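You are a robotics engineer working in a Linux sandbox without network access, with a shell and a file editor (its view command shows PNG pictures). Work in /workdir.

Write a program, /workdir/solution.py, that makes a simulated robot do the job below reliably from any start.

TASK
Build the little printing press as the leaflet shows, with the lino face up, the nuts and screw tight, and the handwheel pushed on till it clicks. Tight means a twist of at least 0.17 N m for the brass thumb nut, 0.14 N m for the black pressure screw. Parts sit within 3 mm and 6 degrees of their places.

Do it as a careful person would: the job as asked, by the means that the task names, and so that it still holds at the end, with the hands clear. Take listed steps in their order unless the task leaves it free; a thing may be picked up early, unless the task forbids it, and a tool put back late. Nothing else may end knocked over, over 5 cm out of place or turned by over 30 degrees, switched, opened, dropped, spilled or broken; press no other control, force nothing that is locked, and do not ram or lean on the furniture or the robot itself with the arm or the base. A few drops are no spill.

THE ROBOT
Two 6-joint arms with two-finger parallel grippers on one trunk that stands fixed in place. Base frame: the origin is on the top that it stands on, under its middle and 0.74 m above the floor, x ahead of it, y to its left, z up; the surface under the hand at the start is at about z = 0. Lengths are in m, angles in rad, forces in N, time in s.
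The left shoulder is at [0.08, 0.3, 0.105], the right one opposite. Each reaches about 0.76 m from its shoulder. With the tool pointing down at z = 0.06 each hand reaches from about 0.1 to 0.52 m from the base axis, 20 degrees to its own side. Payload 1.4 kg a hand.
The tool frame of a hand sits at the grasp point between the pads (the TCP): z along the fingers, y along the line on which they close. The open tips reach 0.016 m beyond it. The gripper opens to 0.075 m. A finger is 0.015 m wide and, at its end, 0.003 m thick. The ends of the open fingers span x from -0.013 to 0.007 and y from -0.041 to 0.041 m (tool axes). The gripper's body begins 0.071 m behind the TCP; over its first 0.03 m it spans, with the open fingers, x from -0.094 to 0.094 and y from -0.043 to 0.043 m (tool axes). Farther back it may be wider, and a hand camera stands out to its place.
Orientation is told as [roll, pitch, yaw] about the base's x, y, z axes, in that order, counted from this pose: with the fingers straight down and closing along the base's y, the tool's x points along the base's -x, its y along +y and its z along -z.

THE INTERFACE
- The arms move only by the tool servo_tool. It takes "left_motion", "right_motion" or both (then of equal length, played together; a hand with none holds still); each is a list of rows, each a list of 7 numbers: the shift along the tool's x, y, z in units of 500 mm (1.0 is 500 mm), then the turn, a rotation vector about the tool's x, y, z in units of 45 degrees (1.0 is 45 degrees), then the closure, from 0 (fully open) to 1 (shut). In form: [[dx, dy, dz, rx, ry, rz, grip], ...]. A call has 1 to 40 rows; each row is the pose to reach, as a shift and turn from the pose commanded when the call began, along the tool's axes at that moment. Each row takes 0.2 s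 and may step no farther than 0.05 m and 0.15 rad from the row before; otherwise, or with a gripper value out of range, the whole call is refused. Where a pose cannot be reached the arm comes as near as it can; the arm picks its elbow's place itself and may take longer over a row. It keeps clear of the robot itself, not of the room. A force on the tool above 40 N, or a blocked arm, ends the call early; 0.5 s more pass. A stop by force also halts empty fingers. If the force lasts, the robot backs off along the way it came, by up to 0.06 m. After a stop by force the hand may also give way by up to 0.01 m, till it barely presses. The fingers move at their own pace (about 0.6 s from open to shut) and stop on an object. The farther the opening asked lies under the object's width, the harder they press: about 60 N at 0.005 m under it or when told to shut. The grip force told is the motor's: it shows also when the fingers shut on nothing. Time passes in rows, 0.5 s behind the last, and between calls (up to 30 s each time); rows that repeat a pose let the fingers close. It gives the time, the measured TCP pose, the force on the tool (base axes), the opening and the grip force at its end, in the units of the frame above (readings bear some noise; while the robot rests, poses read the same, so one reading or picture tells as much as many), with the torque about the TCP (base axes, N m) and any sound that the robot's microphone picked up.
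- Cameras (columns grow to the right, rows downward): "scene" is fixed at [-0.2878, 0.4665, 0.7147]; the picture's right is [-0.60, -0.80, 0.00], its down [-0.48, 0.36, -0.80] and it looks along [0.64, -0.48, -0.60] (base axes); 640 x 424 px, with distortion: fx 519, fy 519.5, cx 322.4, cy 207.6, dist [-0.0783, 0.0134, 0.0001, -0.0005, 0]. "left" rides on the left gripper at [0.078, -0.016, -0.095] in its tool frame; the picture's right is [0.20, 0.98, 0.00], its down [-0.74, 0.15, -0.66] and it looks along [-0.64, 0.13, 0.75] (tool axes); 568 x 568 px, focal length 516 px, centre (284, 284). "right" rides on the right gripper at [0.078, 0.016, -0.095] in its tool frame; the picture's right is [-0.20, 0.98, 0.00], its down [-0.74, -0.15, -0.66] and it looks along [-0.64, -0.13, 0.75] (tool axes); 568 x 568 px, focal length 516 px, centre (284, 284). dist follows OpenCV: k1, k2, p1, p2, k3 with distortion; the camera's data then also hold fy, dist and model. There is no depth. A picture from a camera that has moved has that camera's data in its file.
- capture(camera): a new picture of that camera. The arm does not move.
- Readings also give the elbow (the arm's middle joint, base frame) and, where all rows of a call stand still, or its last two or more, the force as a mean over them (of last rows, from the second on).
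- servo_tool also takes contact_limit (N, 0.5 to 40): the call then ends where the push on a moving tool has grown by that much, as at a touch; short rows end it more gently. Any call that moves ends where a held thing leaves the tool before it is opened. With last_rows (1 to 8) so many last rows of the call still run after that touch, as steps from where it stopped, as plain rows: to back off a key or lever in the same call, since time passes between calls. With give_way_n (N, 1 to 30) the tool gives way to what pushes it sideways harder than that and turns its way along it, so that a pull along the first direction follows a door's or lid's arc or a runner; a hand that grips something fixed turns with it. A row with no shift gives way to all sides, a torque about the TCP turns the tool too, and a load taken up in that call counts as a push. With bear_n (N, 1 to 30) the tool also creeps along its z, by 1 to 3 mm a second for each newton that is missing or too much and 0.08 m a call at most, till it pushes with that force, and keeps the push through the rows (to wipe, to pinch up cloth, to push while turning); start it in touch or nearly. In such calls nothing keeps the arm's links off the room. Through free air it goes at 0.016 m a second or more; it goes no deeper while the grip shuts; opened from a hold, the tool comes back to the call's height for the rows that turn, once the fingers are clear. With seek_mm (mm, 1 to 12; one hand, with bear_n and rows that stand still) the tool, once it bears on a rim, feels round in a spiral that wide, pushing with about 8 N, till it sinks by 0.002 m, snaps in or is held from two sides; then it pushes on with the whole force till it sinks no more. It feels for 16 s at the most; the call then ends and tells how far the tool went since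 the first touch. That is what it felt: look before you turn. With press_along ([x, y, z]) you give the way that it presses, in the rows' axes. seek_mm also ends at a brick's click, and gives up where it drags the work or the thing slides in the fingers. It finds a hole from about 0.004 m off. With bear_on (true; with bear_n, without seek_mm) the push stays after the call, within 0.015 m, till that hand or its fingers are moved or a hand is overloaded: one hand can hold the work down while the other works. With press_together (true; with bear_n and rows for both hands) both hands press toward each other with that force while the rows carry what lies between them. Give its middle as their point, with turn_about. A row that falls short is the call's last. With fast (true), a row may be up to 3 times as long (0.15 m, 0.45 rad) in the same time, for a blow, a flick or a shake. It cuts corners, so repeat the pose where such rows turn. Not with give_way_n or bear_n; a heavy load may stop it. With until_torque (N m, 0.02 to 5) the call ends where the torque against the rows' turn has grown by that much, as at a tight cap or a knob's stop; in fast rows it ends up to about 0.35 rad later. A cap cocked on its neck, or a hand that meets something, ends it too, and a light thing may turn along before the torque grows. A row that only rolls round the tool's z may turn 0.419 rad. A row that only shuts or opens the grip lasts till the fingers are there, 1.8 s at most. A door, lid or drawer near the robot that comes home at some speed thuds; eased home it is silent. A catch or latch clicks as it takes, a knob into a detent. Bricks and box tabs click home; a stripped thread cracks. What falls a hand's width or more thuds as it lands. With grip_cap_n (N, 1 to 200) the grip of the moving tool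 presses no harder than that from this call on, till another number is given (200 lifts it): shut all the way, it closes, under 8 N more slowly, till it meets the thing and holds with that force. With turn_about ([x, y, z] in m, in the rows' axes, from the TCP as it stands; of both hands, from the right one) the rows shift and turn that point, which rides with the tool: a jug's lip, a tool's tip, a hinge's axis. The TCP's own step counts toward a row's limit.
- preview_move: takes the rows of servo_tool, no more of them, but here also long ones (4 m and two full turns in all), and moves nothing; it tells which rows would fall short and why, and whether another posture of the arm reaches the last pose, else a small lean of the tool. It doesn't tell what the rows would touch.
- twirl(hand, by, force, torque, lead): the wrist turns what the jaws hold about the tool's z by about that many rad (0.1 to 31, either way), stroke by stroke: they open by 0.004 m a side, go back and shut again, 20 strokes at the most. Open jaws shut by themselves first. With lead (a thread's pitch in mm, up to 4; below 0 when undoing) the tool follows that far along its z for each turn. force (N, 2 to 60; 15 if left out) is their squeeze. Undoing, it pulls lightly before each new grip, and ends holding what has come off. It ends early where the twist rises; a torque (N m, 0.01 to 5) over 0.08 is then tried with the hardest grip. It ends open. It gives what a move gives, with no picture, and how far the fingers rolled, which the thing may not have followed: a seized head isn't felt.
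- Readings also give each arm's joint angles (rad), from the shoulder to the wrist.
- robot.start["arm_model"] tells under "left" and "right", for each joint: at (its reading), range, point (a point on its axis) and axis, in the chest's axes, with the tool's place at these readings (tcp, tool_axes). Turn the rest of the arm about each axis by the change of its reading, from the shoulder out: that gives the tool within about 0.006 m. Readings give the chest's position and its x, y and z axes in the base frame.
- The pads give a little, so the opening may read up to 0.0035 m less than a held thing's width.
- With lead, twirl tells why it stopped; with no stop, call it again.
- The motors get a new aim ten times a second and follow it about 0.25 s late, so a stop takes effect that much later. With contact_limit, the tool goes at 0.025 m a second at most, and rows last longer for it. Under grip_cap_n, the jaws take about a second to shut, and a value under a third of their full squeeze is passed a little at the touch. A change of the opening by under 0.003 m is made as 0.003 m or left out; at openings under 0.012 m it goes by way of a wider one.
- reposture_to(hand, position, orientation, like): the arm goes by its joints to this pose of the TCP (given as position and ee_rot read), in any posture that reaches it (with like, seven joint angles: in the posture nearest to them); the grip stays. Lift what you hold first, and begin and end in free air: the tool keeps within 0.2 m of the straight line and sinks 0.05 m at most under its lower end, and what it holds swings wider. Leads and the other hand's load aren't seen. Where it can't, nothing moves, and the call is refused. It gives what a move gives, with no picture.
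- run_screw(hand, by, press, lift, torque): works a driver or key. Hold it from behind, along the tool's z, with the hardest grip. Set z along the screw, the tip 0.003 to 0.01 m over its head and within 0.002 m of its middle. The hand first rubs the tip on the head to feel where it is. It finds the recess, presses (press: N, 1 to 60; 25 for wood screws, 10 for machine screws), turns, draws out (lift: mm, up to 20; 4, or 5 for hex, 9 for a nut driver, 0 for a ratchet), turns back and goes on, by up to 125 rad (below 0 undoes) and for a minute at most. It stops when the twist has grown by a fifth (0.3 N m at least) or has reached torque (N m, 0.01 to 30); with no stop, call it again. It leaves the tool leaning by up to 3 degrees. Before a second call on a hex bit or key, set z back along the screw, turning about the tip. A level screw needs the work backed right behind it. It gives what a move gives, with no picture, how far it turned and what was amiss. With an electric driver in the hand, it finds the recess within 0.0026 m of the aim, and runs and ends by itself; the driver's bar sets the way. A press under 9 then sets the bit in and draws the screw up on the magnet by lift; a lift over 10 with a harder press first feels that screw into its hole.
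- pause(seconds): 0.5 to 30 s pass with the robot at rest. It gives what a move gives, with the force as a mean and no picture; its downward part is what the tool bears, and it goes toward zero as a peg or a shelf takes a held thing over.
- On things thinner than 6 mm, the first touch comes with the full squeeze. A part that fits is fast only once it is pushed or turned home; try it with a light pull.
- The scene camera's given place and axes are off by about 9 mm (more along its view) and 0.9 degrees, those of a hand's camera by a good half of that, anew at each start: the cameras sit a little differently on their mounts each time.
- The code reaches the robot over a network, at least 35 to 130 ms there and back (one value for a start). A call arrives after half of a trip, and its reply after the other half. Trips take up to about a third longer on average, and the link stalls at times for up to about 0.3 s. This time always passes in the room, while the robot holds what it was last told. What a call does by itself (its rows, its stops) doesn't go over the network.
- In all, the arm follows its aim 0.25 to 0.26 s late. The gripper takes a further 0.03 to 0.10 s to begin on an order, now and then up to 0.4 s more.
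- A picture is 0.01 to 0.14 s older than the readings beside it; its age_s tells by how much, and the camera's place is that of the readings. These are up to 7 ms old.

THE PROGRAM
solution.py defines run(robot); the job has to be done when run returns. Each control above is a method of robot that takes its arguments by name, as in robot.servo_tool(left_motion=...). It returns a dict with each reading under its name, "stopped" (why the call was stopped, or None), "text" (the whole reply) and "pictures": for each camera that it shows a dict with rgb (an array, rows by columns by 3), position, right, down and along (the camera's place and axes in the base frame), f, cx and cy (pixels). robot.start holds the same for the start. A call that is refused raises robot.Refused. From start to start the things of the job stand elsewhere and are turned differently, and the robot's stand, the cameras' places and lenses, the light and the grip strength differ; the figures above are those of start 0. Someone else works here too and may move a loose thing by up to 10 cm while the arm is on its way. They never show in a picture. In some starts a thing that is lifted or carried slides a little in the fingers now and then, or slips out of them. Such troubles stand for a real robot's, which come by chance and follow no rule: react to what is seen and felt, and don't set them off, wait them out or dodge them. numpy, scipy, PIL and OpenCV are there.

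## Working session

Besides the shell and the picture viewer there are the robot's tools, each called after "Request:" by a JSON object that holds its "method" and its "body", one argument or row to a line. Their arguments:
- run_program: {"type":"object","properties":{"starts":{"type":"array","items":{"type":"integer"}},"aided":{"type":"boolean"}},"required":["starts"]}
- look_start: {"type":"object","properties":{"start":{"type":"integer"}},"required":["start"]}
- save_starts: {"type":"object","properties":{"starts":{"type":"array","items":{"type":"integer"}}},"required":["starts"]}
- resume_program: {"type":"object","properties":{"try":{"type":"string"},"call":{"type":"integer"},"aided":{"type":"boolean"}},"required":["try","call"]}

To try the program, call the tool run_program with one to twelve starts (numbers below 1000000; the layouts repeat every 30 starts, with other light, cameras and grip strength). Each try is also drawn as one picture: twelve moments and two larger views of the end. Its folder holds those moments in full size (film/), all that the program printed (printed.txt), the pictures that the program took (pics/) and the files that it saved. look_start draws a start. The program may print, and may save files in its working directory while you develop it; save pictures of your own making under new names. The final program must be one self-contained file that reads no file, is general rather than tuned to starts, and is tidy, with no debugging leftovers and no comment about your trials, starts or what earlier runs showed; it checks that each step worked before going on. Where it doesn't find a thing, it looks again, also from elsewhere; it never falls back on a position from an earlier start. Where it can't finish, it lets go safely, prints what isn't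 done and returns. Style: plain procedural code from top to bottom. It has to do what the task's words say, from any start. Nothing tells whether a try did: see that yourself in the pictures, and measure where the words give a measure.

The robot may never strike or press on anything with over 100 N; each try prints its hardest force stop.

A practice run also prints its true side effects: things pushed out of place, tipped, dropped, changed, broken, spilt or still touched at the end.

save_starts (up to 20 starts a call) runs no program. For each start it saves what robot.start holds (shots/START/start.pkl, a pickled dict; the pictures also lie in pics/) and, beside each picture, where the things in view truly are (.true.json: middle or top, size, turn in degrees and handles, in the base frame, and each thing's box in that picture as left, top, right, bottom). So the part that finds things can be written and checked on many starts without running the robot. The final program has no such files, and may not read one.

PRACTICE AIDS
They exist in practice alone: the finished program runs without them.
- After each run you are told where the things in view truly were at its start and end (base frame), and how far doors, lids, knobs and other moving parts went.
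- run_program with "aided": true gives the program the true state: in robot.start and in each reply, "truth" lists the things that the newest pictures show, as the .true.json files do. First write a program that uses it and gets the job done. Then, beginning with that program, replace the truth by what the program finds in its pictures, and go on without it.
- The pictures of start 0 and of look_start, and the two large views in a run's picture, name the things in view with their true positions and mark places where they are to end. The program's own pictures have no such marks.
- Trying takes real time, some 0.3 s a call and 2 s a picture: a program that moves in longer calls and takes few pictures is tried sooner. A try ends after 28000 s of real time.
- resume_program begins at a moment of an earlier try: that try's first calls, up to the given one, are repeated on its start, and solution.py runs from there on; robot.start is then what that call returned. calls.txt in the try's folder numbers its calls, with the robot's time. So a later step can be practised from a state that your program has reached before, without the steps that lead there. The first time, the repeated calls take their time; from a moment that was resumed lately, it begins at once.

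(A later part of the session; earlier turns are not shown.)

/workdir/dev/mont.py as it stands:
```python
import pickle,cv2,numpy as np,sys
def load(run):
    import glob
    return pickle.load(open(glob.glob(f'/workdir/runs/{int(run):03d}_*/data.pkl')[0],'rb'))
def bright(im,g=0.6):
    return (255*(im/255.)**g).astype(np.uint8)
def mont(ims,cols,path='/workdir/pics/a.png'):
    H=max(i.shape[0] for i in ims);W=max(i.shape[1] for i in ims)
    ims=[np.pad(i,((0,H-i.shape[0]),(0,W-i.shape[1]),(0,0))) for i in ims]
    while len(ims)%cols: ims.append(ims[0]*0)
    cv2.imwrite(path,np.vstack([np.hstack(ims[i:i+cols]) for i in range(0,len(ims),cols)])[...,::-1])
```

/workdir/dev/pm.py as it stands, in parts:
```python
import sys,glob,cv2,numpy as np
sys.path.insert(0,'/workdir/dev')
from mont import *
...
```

Request:
{"method": "run_program", "body": {
  "starts": [300,301,308,309,310,314,320,321,322,323]
}}

```text
start 300: the program ran to its end; ended at 2895 s after 1118 calls; force stops 0; side effects: none; picture: runs/045_start300/film.png
truly, at the start (base frame, m): bronze fork bearing middle [0.275, 0.263, 0.021], turned 22.0 degrees; black pressure block middle [0.356, 0.057, 0.014], turned 132.0 degrees; bronze fork bearing middle [0.235, -0.136, 0.024], turned 93.0 degrees; black pressure block middle [0.443, -0.215, 0.014], turned -89.0 degrees; press bed middle [0.39, 0.17, 0.021], turned -90.0 degrees; lino block middle [0.178, 0.169, 0.01], turned 61.0 degrees; black rubber roller middle [0.35, -0.325, 0.026], turned 171.0 degrees; steel yoke middle [0.4, 0.035, 0.021], turned -90.0 degrees; green bridge plate middle [0.457, -0.398, 0.013], turned -171.0 degrees; brass thumb nut middle [0.44, -0.522, 0.007], turned 90.0 degrees; brass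 thumb nut middle [0.434, -0.47, 0.013], turned 57.0 degrees; black pressure screw middle [0.502, 0.034, 0.021], turned 69.0 degrees; red handwheel middle [0.326, -0.442, 0.034], turned -180.0 degrees; press frame middle [0.38, -0.13, 0.079], turned -90.0 degrees; press parts board middle [0.36, -0.13, 0.015], turned -90.0 degrees; blue relief ink can middle [0.562, 0.53, 0.027], turned -90.0 degrees
truly, at the end (base frame, m): black pressure block middle [0.38, -0.089, 0.106], turned 90.0 degrees; steel roller middle [0.38, -0.141, 0.042], turned 180.0 degrees; press bed middle [0.379, -0.13, 0.061], turned -91.0 degrees; lino block middle [0.379, -0.13, 0.068], turned -91.0 degrees; black rubber roller middle [0.38, -0.129, 0.088], turned -9.0 degrees; steel yoke middle [0.38, -0.13, 0.119], turned -90.0 degrees; green bridge plate middle [0.38, -0.13, 0.135], turned -90.0 degrees; brass thumb nut middle [0.398, -0.171, 0.145], turned 132.0 degrees; brass thumb nut middle [0.362, -0.089, 0.145], turned -161.0 degrees; black pressure screw middle [0.38, -0.13, 0.149], turned 99.0 degrees; red handwheel middle [0.38, -0.202, 0.042], turned 180.0 degrees; folded red t-shirt middle [0.3, -0.665, 0.031], turned -89.0 degrees; folded red t-shirt middle [0.31, -0.661, 0.01], turned -91.0 degrees; press frame middle [0.38, -0.13, 0.079], turned -90.0 degrees; press parts board middle [0.36, -0.13, 0.015], turned -90.0 degrees; blue relief ink can middle [0.562, 0.53, 0.027], turned -90.0 degrees
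the nut slipped out of the fingers
The press is built.

start 301: the program ran to its end; ended at 2719 s after 1063 calls; force stops 0; side effects: none; picture: runs/045_start301/film.png
truly, at the start (base frame, m): bronze fork bearing middle [0.164, 0.214, 0.024], turned 88.0 degrees; black pressure block middle [0.266, 0.204, 0.014], turned 38.0 degrees; bronze fork bearing middle [0.205, 0.023, 0.024], turned -168.0 degrees; steel roller middle [0.21, -0.237, 0.026], turned 150.0 degrees; press bed middle [0.34, 0.27, 0.021], turned -90.0 degrees; lino block middle [0.193, 0.358, 0.011], turned -40.0 degrees; black rubber roller middle [0.3, -0.225, 0.026], turned 175.0 degrees; steel yoke middle [0.35, 0.135, 0.021], turned -90.0 degrees; green bridge plate middle [0.499, -0.314, 0.011], turned 160.0 degrees; brass thumb nut middle [0.384, -0.343, 0.013], turned -105.0 degrees; brass thumb nut middle [0.345, -0.389, 0.013], turned -45.0 degrees; black pressure screw middle [0.445, 0.185, 0.021], turned -14.0 degrees; red handwheel middle [0.276, -0.342, 0.034], turned -180.0 degrees; press frame middle [0.33, -0.03, 0.079], turned -90.0 degrees; blue postcard pack middle [0.612, -0.46, 0.011], turned -93.0 degrees; press parts board middle [0.31, -0.03, 0.015], turned -90.0 degrees
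truly, at the end (base frame, m): bronze fork bearing middle [0.33, -0.071, 0.046], turned -91.0 degrees; black pressure block middle [0.33, 0.011, 0.106], turned 90.0 degrees; bronze fork bearing middle [0.33, 0.011, 0.046], turned -90.0 degrees; black pressure block middle [0.33, -0.071, 0.106], turned -91.0 degrees; steel roller middle [0.33, -0.041, 0.042], turned 178.0 degrees; press bed middle [0.33, -0.03, 0.061], turned -90.0 degrees; lino block middle [0.33, -0.029, 0.068], turned -90.0 degrees; black rubber roller middle [0.33, -0.029, 0.088], turned 178.0 degrees; steel yoke middle [0.331, -0.03, 0.119], turned -90.0 degrees; green bridge plate middle [0.33, -0.029, 0.135], turned -90.0 degrees; brass thumb nut middle [0.312, 0.011, 0.145], turned -132.0 degrees; brass thumb nut middle [0.349, -0.071, 0.145], turned 83.0 degrees; black pressure screw middle [0.33, -0.029, 0.149], turned 134.0 degrees; folded red t-shirt middle [0.25, -0.565, 0.031], turned -89.0 degrees; folded red t-shirt middle [0.26, -0.561, 0.01], turned -91.0 degrees; blue relief ink can middle [0.512, 0.63, 0.027], turned -90.0 degrees
The press is built.

start 308: the program ran to its end; ended at 2669 s after 1031 calls; force stops 0; side effects: none; picture: runs/045_start308/film.png
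truly, at the start (base frame, m): black pressure block middle [0.452, 0.156, 0.014], turned 144.0 degrees; bronze fork bearing middle [0.215, -0.093, 0.024], turned 171.0 degrees; black pressure block middle [0.486, 0.005, 0.014], turned 2.0 degrees; steel roller middle [0.26, -0.287, 0.026], turned 148.0 degrees; press bed middle [0.39, 0.22, 0.021], turned -90.0 degrees; lino block middle [0.183, 0.05, 0.01], turned 93.0 degrees; black rubber roller middle [0.35, -0.275, 0.026], turned 174.0 degrees; steel yoke middle [0.4, 0.085, 0.021], turned -90.0 degrees; green bridge plate middle [0.484, -0.308, 0.02], turned 40.0 degrees; brass thumb nut middle [0.312, -0.428, 0.013], turned -120.0 degrees; brass thumb nut middle [0.475, -0.39, 0.013], turned -90.0 degrees; black pressure screw middle [0.346, 0.148, 0.021], turned -96.0 degrees; red handwheel middle [0.326, -0.392, 0.034], turned -180.0 degrees; press frame middle [0.38, -0.08, 0.079], turned -90.0 degrees; press parts board middle [0.36, -0.08, 0.015], turned -90.0 degrees; press leaflet middle [0.628, 0.046, 0.133], turned -91.0 degrees
truly, at the end (base frame, m): bronze fork bearing middle [0.381, -0.039, 0.046], turned 90.0 degrees; black pressure block middle [0.38, -0.039, 0.106], turned 90.0 degrees; steel roller middle [0.38, -0.091, 0.042], turned 140.0 degrees; press bed middle [0.38, -0.08, 0.061], turned -90.0 degrees; lino block middle [0.38, -0.08, 0.068], turned 90.0 degrees; black rubber roller middle [0.38, -0.08, 0.088], turned 179.0 degrees; steel yoke middle [0.381, -0.08, 0.119], turned -90.0 degrees; green bridge plate middle [0.381, -0.08, 0.135], turned 89.0 degrees; brass thumb nut middle [0.362, -0.039, 0.145], turned 17.0 degrees; brass thumb nut middle [0.399, -0.121, 0.145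], turned -122.0 degrees; black pressure screw middle [0.381, -0.08, 0.149], turned 137.0 degrees; red handwheel middle [0.38, -0.152, 0.042], turned 180.0 degrees; folded red t-shirt middle [0.3, -0.615, 0.031], turned -89.0 degrees; folded red t-shirt middle [0.31, -0.611, 0.01], turned -91.0 degrees; press frame middle [0.38, -0.08, 0.079], turned -90.0 degrees; press parts board middle [0.36, -0.08, 0.015], turned -90.0 degrees
The press is built.

start 309: the program ran to its end; ended at 2783 s after 1077 calls; force stops 0; side effects: none; picture: runs/045_start309/film.png
truly, at the start (base frame, m): bronze fork bearing middle [0.179, 0.165, 0.024], turned -164.0 degrees; black pressure block middle [0.438, 0.258, 0.014], turned 56.0 degrees; bronze fork bearing middle [0.234, 0.399, 0.024], turned 25.0 degrees; steel roller middle [0.21, -0.187, 0.026], turned 159.0 degrees; press bed middle [0.34, 0.32, 0.021], turned -90.0 degrees; lino block middle [0.157, 0.394, 0.012], turned 126.0 degrees; black rubber roller middle [0.3, -0.175, 0.026], turned -176.0 degrees; steel yoke middle [0.35, 0.185, 0.021], turned -90.0 degrees; green bridge plate middle [0.404, -0.107, 0.019], turned 113.0 degrees; brass thumb nut middle [0.432, -0.32, 0.013], turned -104.0 degrees; brass thumb nut middle [0.473, -0.319, 0.007], turned 106.0 degrees; black pressure screw middle [0.293, 0.259, 0.021], turned 107.0 degrees; red handwheel middle [0.276, -0.292, 0.034], turned -180.0 degrees; blue postcard pack middle [0.612, -0.41, 0.011], turned -93.0 degrees; press leaflet middle [0.581, 0.08, 0.133], turned -90.0 degrees; folded red t-shirt middle [0.25, -0.515, 0.031], turned -89.0 degrees
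truly, at the end (base frame, m): bronze fork bearing middle [0.33, -0.021, 0.046], turned 91.0 degrees; black pressure block middle [0.33, -0.021, 0.106], turned 90.0 degrees; press bed middle [0.33, 0.02, 0.061], turned 90.0 degrees; lino block middle [0.33, 0.02, 0.068], turned -90.0 degrees; black rubber roller middle [0.331, 0.02, 0.088], turned 2.0 degrees; green bridge plate middle [0.331, 0.02, 0.135], turned 90.0 degrees; brass thumb nut middle [0.312, 0.061, 0.145], turned -20.0 degrees; brass thumb nut middle [0.349, -0.021, 0.145], turned 150.0 degrees; black pressure screw middle [0.331, 0.02, 0.149], turned 130.0 degrees; red handwheel middle [0.331, -0.052, 0.042], turned -180.0 degrees; folded red t-shirt middle [0.25, -0.515, 0.031], turned -89.0 degrees; folded red t-shirt middle [0.26, -0.511, 0.01], turned -91.0 degrees; blue postcard pack middle [0.612, -0.41, 0.011], turned -93.0 degrees; press frame middle [0.33, 0.02, 0.079], turned -90.0 degrees; blue relief ink can middle [0.512, 0.68, 0.027], turned -90.0 degrees; cream postcard pack middle [0.607, -0.55, 0.011], turned -86.0 degrees
the block is not where it was seen
the fingers do not get round the handwheel
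The press is built.

start 310: the program ran to its end; ended at 3079 s after 1171 calls; force stops 0; side effects: none; picture: runs/045_start310/film.png
truly, at the start (base frame, m): bronze fork bearing middle [0.167, -0.119, 0.024], turned -138.0 degrees; black pressure block middle [0.287, 0.077, 0.014], turned -80.0 degrees; black pressure block middle [0.278, -0.047, 0.014], turned -102.0 degrees; steel roller middle [0.21, -0.337, 0.026], turned 149.0 degrees; press bed middle [0.34, 0.17, 0.021], turned -90.0 degrees; lino block middle [0.165, 0.023, 0.013], turned 32.0 degrees; black rubber roller middle [0.3, -0.325, 0.026], turned -179.0 degrees; steel yoke middle [0.35, 0.035, 0.021], turned -90.0 degrees; green bridge plate middle [0.466, -0.375, 0.015], turned 151.0 degrees; brass thumb nut middle [0.461, -0.521, 0.007], turned 121.0 degrees; brass thumb nut middle [0.409, -0.482, 0.013], turned 42.0 degrees; black pressure screw middle [0.443, 0.048, 0.021], turned -107.0 degrees; red handwheel middle [0.276, -0.442, 0.034], turned -180.0 degrees; press frame middle [0.33, -0.13, 0.079], turned -90.0 degrees; press parts board middle [0.31, -0.13, 0.015], turned -90.0 degrees; press leaflet middle [0.585, -0.08, 0.133], turned -90.0 degrees
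truly, at the end (base frame, m): bronze fork bearing middle [0.33, -0.089, 0.046], turned 90.0 degrees; black pressure block middle [0.329, -0.089, 0.106], turned -90.0 degrees; steel roller middle [0.329, -0.141, 0.042], turned 0.0 degrees; press bed middle [0.329, -0.129, 0.061], turned -90.0 degrees; lino block middle [0.329, -0.129, 0.068], turned 90.0 degrees; black rubber roller middle [0.329, -0.129, 0.088], turned 179.0 degrees; steel yoke middle [0.33, -0.13, 0.119], turned -90.0 degrees; green bridge plate middle [0.329, -0.13, 0.135], turned -90.0 degrees; brass thumb nut middle [0.348, -0.171, 0.145], turned -167.0 degrees; brass thumb nut middle [0.311, -0.089, 0.145], turned 107.0 degrees; black pressure screw middle [0.329, -0.13, 0.149], turned 133.0 degrees; red handwheel middle [0.329, -0.202, 0.042], turned 180.0 degrees; folded red t-shirt middle [0.25, -0.665, 0.031], turned -89.0 degrees; folded red t-shirt middle [0.26, -0.661, 0.01], turned -91.0 degrees; press frame middle [0.33, -0.13, 0.079], turned -90.0 degrees; press parts board middle [0.31, -0.13, 0.015], turned -90.0 degrees
the bearing slipped out of the fingers
no bearing was found
The press is built.

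start 314: the program ran to its end; ended at 2637 s after 1015 calls; force stops 0; side effects: none; picture: runs/045_start314/film.png
truly, at the start (base frame, m): bronze fork bearing middle [0.17, -0.047, 0.024], turned 16.0 degrees; black pressure block middle [0.288, 0.086, 0.014], turned 8.0 degrees; bronze fork bearing middle [0.203, -0.108, 0.024], turned -106.0 degrees; black pressure block middle [0.28, 0.045, 0.014], turned -90.0 degrees; steel roller middle [0.21, -0.287, 0.026], turned 147.0 degrees; press bed middle [0.34, 0.22, 0.021], turned -90.0 degrees; lino block middle [0.131, 0.054, 0.007], turned -88.0 degrees; black rubber roller middle [0.3, -0.275, 0.026], turned 171.0 degrees; steel yoke middle [0.35, 0.085, 0.021], turned -90.0 degrees; green bridge plate middle [0.388, -0.238, 0.022], turned 168.0 degrees; brass thumb nut middle [0.377, -0.469, 0.008], turned -61.0 degrees; brass thumb nut middle [0.402, -0.411, 0.013], turned -166.0 degrees; black pressure screw middle [0.452, 0.23, 0.021], turned -9.0 degrees; red handwheel middle [0.276, -0.392, 0.034], turned -180.0 degrees; press frame middle [0.33, -0.08, 0.079], turned -90.0 degrees; press parts board middle [0.31, -0.08, 0.015], turned -90.0 degrees
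truly, at the end (base frame, m): bronze fork bearing middle [0.331, -0.039, 0.046], turned -90.0 degrees; black pressure block middle [0.33, -0.039, 0.106], turned -90.0 degrees; steel roller middle [0.33, -0.091, 0.042], turned 174.0 degrees; press bed middle [0.33, -0.08, 0.061], turned -91.0 degrees; lino block middle [0.33, -0.08, 0.068], turned 89.0 degrees; black rubber roller middle [0.331, -0.08, 0.088], turned 175.0 degrees; steel yoke middle [0.331, -0.08, 0.119], turned -90.0 degrees; green bridge plate middle [0.33, -0.08, 0.135], turned -90.0 degrees; brass thumb nut middle [0.349, -0.121, 0.145], turned 23.0 degrees; brass thumb nut middle [0.312, -0.039, 0.145], turned -112.0 degrees; black pressure screw middle [0.33, -0.08, 0.149], turned 121.0 degrees; red handwheel middle [0.329, -0.152, 0.042], turned 179.0 degrees; folded red t-shirt middle [0.25, -0.615, 0.031], turned -89.0 degrees; folded red t-shirt middle [0.26, -0.611, 0.01], turned -91.0 degrees; press frame middle [0.33, -0.08, 0.079], turned -90.0 degrees; press parts board middle [0.31, -0.08, 0.015], turned -90.0 degrees
The press is built.

start 320: the program ran to its end; ended at 2909 s after 1137 calls; force stops 0; side effects: none; picture: runs/045_start320/film.png
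truly, at the start (base frame, m): bronze fork bearing middle [0.196, 0.12, 0.019], turned 26.0 degrees; black pressure block middle [0.508, 0.159, 0.014], turned -127.0 degrees; bronze fork bearing middle [0.176, -0.051, 0.009], turned -167.0 degrees; black pressure block middle [0.497, -0.039, 0.014], turned -151.0 degrees; steel roller middle [0.26, -0.337, 0.026], turned 154.0 degrees; press bed middle [0.39, 0.17, 0.021], turned -90.0 degrees; lino block middle [0.2, 0.191, 0.011], turned 76.0 degrees; black rubber roller middle [0.35, -0.325, 0.026], turned 174.0 degrees; steel yoke middle [0.4, 0.035, 0.021], turned -90.0 degrees; green bridge plate middle [0.429, -0.408, 0.018], turned -76.0 degrees; brass thumb nut middle [0.373, -0.523, 0.007], turned 10.0 degrees; brass thumb nut middle [0.452, -0.516, 0.01], turned 68.0 degrees; black pressure screw middle [0.455, 0.054, 0.021], turned -146.0 degrees; red handwheel middle [0.326, -0.442, 0.034], turned -180.0 degrees; press frame middle [0.38, -0.13, 0.079], turned -90.0 degrees; press parts board middle [0.36, -0.13, 0.015], turned -90.0 degrees
truly, at the end (base frame, m): bronze fork bearing middle [0.38, -0.171, 0.046], turned -90.0 degrees; bronze fork bearing middle [0.381, -0.089, 0.046], turned 90.0 degrees; black pressure block middle [0.381, -0.089, 0.106], turned -90.0 degrees; steel roller middle [0.38, -0.141, 0.042], turned 178.0 degrees; press bed middle [0.38, -0.13, 0.061], turned -91.0 degrees; lino block middle [0.38, -0.13, 0.068], turned -91.0 degrees; black rubber roller middle [0.381, -0.131, 0.088], turned 1.0 degrees; steel yoke middle [0.38, -0.13, 0.119], turned -90.0 degrees; green bridge plate middle [0.381, -0.131, 0.135], turned 90.0 degrees; brass thumb nut middle [0.362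, -0.089, 0.145], turned 116.0 degrees; brass thumb nut middle [0.399, -0.171, 0.145], turned 156.0 degrees; black pressure screw middle [0.381, -0.131, 0.149], turned 151.0 degrees; red handwheel middle [0.38, -0.202, 0.042], turned 179.0 degrees; folded red t-shirt middle [0.3, -0.665, 0.031], turned -89.0 degrees; folded red t-shirt middle [0.31, -0.661, 0.01], turned -91.0 degrees; press frame middle [0.38, -0.13, 0.079], turned -90.0 degrees
the bearing slipped out of the fingers
The press is built.

start 321: the program ran to its end; ended at 2774 s after 1110 calls; force stops 0; side effects: none; picture: runs/045_start321/film.png
truly, at the start (base frame, m): bronze fork bearing middle [0.179, -0.11, 0.014], turned 102.0 degrees; black pressure block middle [0.33, 0.115, 0.014], turned -90.0 degrees; bronze fork bearing middle [0.155, 0.253, 0.018], turned -56.0 degrees; black pressure block middle [0.497, -0.009, 0.014], turned -23.0 degrees; steel roller middle [0.26, -0.287, 0.026], turned 157.0 degrees; press bed middle [0.39, 0.22, 0.021], turned -90.0 degrees; lino block middle [0.13, 0.113, 0.007], turned 13.0 degrees; black rubber roller middle [0.35, -0.275, 0.026], turned 172.0 degrees; steel yoke middle [0.4, 0.085, 0.021], turned -90.0 degrees; green bridge plate middle [0.467, -0.282, 0.023], turned -69.0 degrees; brass thumb nut middle [0.483, -0.448, 0.013], turned -61.0 degrees; brass thumb nut middle [0.387, -0.384, 0.013], turned -142.0 degrees; black pressure screw middle [0.496, 0.105, 0.021], turned -66.0 degrees; red handwheel middle [0.326, -0.392, 0.034], turned -180.0 degrees; press frame middle [0.38, -0.08, 0.079], turned -90.0 degrees; press parts board middle [0.36, -0.08, 0.015], turned -90.0 degrees
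truly, at the end (base frame, m): bronze fork bearing middle [0.381, -0.039, 0.046], turned -90.0 degrees; press bed middle [0.38, -0.08, 0.061], turned -90.0 degrees; lino block middle [0.38, -0.08, 0.068], turned -90.0 degrees; green bridge plate middle [0.38, -0.08, 0.135], turned 90.0 degrees; brass thumb nut middle [0.399, -0.121, 0.145], turned -29.0 degrees; brass thumb nut middle [0.362, -0.039, 0.145], turned -110.0 degrees; black pressure screw middle [0.38, -0.08, 0.149], turned 135.0 degrees; red handwheel middle [0.38, -0.152, 0.042], turned 179.0 degrees; folded red t-shirt middle [0.3, -0.615, 0.031], turned -89.0 degrees; folded red t-shirt middle [0.31, -0.611, 0.01], turned -91.0 degrees; press frame middle [0.381, -0.08, 0.079], turned -90.0 degrees; press parts board middle [0.36, -0.08, 0.015], turned -90.0 degrees; blue relief ink can middle [0.562, 0.58, 0.027], turned -90.0 degrees
The press is built.

start 322: the program ran to its end; ended at 2672 s after 1033 calls; force stops 0; side effects: none; picture: runs/045_start322/film.png
truly, at the start (base frame, m): bronze fork bearing middle [0.056, 0.151, 0.018], turned -89.0 degrees; black pressure block middle [0.285, 0.16, 0.014], turned -149.0 degrees; bronze fork bearing middle [0.23, 0.087, 0.024], turned -23.0 degrees; black pressure block middle [0.448, -0.029, 0.014], turned -155.0 degrees; steel roller middle [0.21, -0.287, 0.026], turned 157.0 degrees; press bed middle [0.34, 0.22, 0.021], turned -90.0 degrees; lino block middle [0.147, -0.006, 0.011], turned 140.0 degrees; black rubber roller middle [0.3, -0.275, 0.026], turned 173.0 degrees; green bridge plate middle [0.441, -0.348, 0.013], turned 12.0 degrees; brass thumb nut middle [0.468, -0.452, 0.008], turned 26.0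 degrees; brass thumb nut middle [0.353, -0.392, 0.013], turned 18.0 degrees; black pressure screw middle [0.449, 0.116, 0.021], turned 57.0 degrees; red handwheel middle [0.276, -0.392, 0.034], turned -180.0 degrees; press frame middle [0.33, -0.08, 0.079], turned -90.0 degrees; press parts board middle [0.31, -0.08, 0.015], turned -90.0 degrees; press leaflet middle [0.585, -0.03, 0.133], turned -90.0 degrees
truly, at the end (base frame, m): bronze fork bearing middle [0.33, -0.039, 0.046], turned -90.0 degrees; black pressure block middle [0.33, -0.039, 0.106], turned 90.0 degrees; bronze fork bearing middle [0.33, -0.121, 0.046], turned -91.0 degrees; steel roller middle [0.33, -0.092, 0.042], turned 105.0 degrees; press bed middle [0.331, -0.081, 0.061], turned -90.0 degrees; black rubber roller middle [0.33, -0.08, 0.088], turned -180.0 degrees; steel yoke middle [0.33, -0.081, 0.119], turned -90.0 degrees; green bridge plate middle [0.33, -0.08, 0.135], turned 90.0 degrees; brass thumb nut middle [0.312, -0.039, 0.145], turned 53.0 degrees; black pressure screw middle [0.33, -0.08, 0.149], turned 119.0 degrees; red handwheel middle [0.329, -0.153, 0.042], turned 179.0 degrees; folded red t-shirt middle [0.25, -0.615, 0.031], turned -89.0 degrees; folded red t-shirt middle [0.26, -0.611, 0.01], turned -91.0 degrees; blue relief ink can middle [0.512, 0.58, 0.027], turned -90.0 degrees; press frame middle [0.33, -0.08, 0.079], turned -90.0 degrees; press parts board middle [0.31, -0.08, 0.015], turned -90.0 degrees
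The press is built.

start 323: the program ran to its end; ended at 2844 s after 1086 calls; force stops 0; side effects: none; picture: runs/045_start323/film.png
truly, at the start (base frame, m): bronze fork bearing middle [0.214, 0.2, 0.024], turned -173.0 degrees; black pressure block middle [0.33, 0.265, 0.014], turned -90.0 degrees; bronze fork bearing middle [0.273, 0.235, 0.024], turned -117.0 degrees; black pressure block middle [0.347, 0.201, 0.014], turned -78.0 degrees; steel roller middle [0.26, -0.137, 0.026], turned 144.0 degrees; press bed middle [0.39, 0.37, 0.021], turned -90.0 degrees; lino block middle [0.246, 0.061, 0.013], turned 166.0 degrees; black rubber roller middle [0.35, -0.125, 0.026], turned 173.0 degrees; steel yoke middle [0.4, 0.235, 0.021], turned -90.0 degrees; green bridge plate middle [0.419, -0.158, 0.021], turned 112.0 degrees; brass thumb nut middle [0.523, -0.269, 0.007], turned 12.0 degrees; brass thumb nut middle [0.468, -0.304, 0.013], turned 162.0 degrees; black pressure screw middle [0.393, 0.31, 0.021], turned -94.0 degrees; red handwheel middle [0.326, -0.242, 0.034], turned -180.0 degrees; folded red t-shirt middle [0.3, -0.465, 0.031], turned -89.0 degrees; folded red t-shirt middle [0.31, -0.461, 0.01], turned -91.0 degrees
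truly, at the end (base frame, m): press bed middle [0.38, 0.07, 0.061], turned -90.0 degrees; green bridge plate middle [0.38, 0.07, 0.135], turned 90.0 degrees; brass thumb nut middle [0.398, 0.029, 0.145], turned 47.0 degrees; brass thumb nut middle [0.362, 0.111, 0.145], turned -158.0 degrees; black pressure screw middle [0.38, 0.07, 0.149], turned 151.0 degrees; red handwheel middle [0.379, -0.002, 0.042], turned 179.0 degrees; folded red t-shirt middle [0.3, -0.465, 0.031], turned -89.0 degrees; folded red t-shirt middle [0.31, -0.461, 0.01], turned -91.0 degrees; press frame middle [0.38, 0.07, 0.079], turned -90.0 degrees; press parts board middle [0.36, 0.07, 0.015], turned -90.0 degrees
the fingers do not get round the handwheel
The press is built.
```

```bash
cd /workdir; cat > dev/last.py <<'E'
# the last side view of the bed and the last view from the end, per run
import sys,glob,json,cv2,numpy as np
sys.path.insert(0,'/workdir/dev')
from mont import *
ims=[]
for s in sys.argv[2].split(','):
    fs=sorted(glob.glob(f'/workdir/runs/{sys.argv[1]}_start{s}/pics/*.png'),key=lambda f:int(f.split('/')[-1].split('_')[0]))
    ends=[f for f in fs[-16:-4] if 'left' in f]
    for f in (ends[-1],fs[-1]):
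        im=bright(cv2.imread(f)[...,::-1].copy(),0.7);im=cv2.resize(im,(420,420),interpolation=cv2.INTER_AREA)[::-1,::-1].copy()
        cv2.putText(im,s+' '+f.split('/')[-1][:-4],(5,20),0,0.6,(255,0,0),2);ims.append(im)
mont(ims,4)
E
python dev/last.py 045 301,309,321,322,323
```

```text
(no output)
```

View /workdir/pics/a.png

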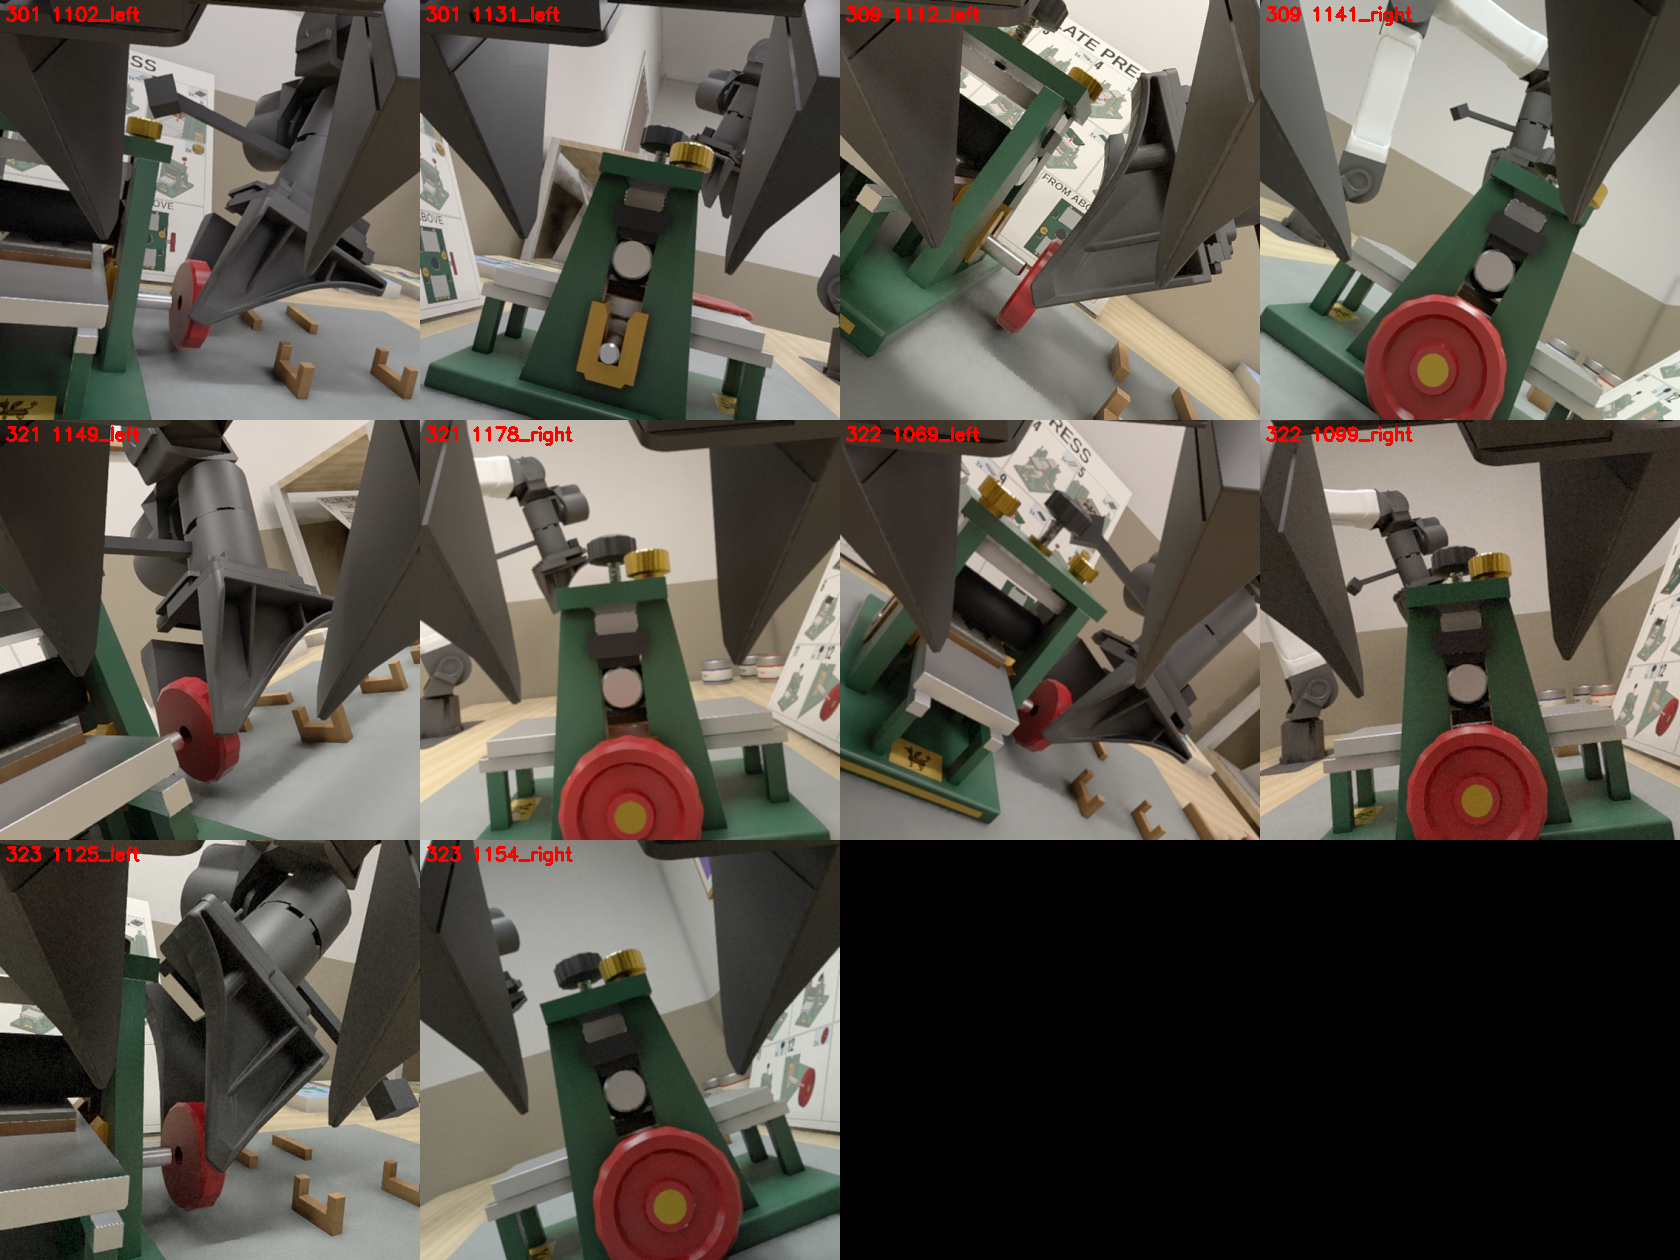

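```bash
cd /workdir; md5sum solution.py /tmp/final_045.py
```

```text
f5a9255d3a0f9babbc09f985fd76f589  solution.py
f5a9255d3a0f9babbc09f985fd76f589  /tmp/final_045.py
```

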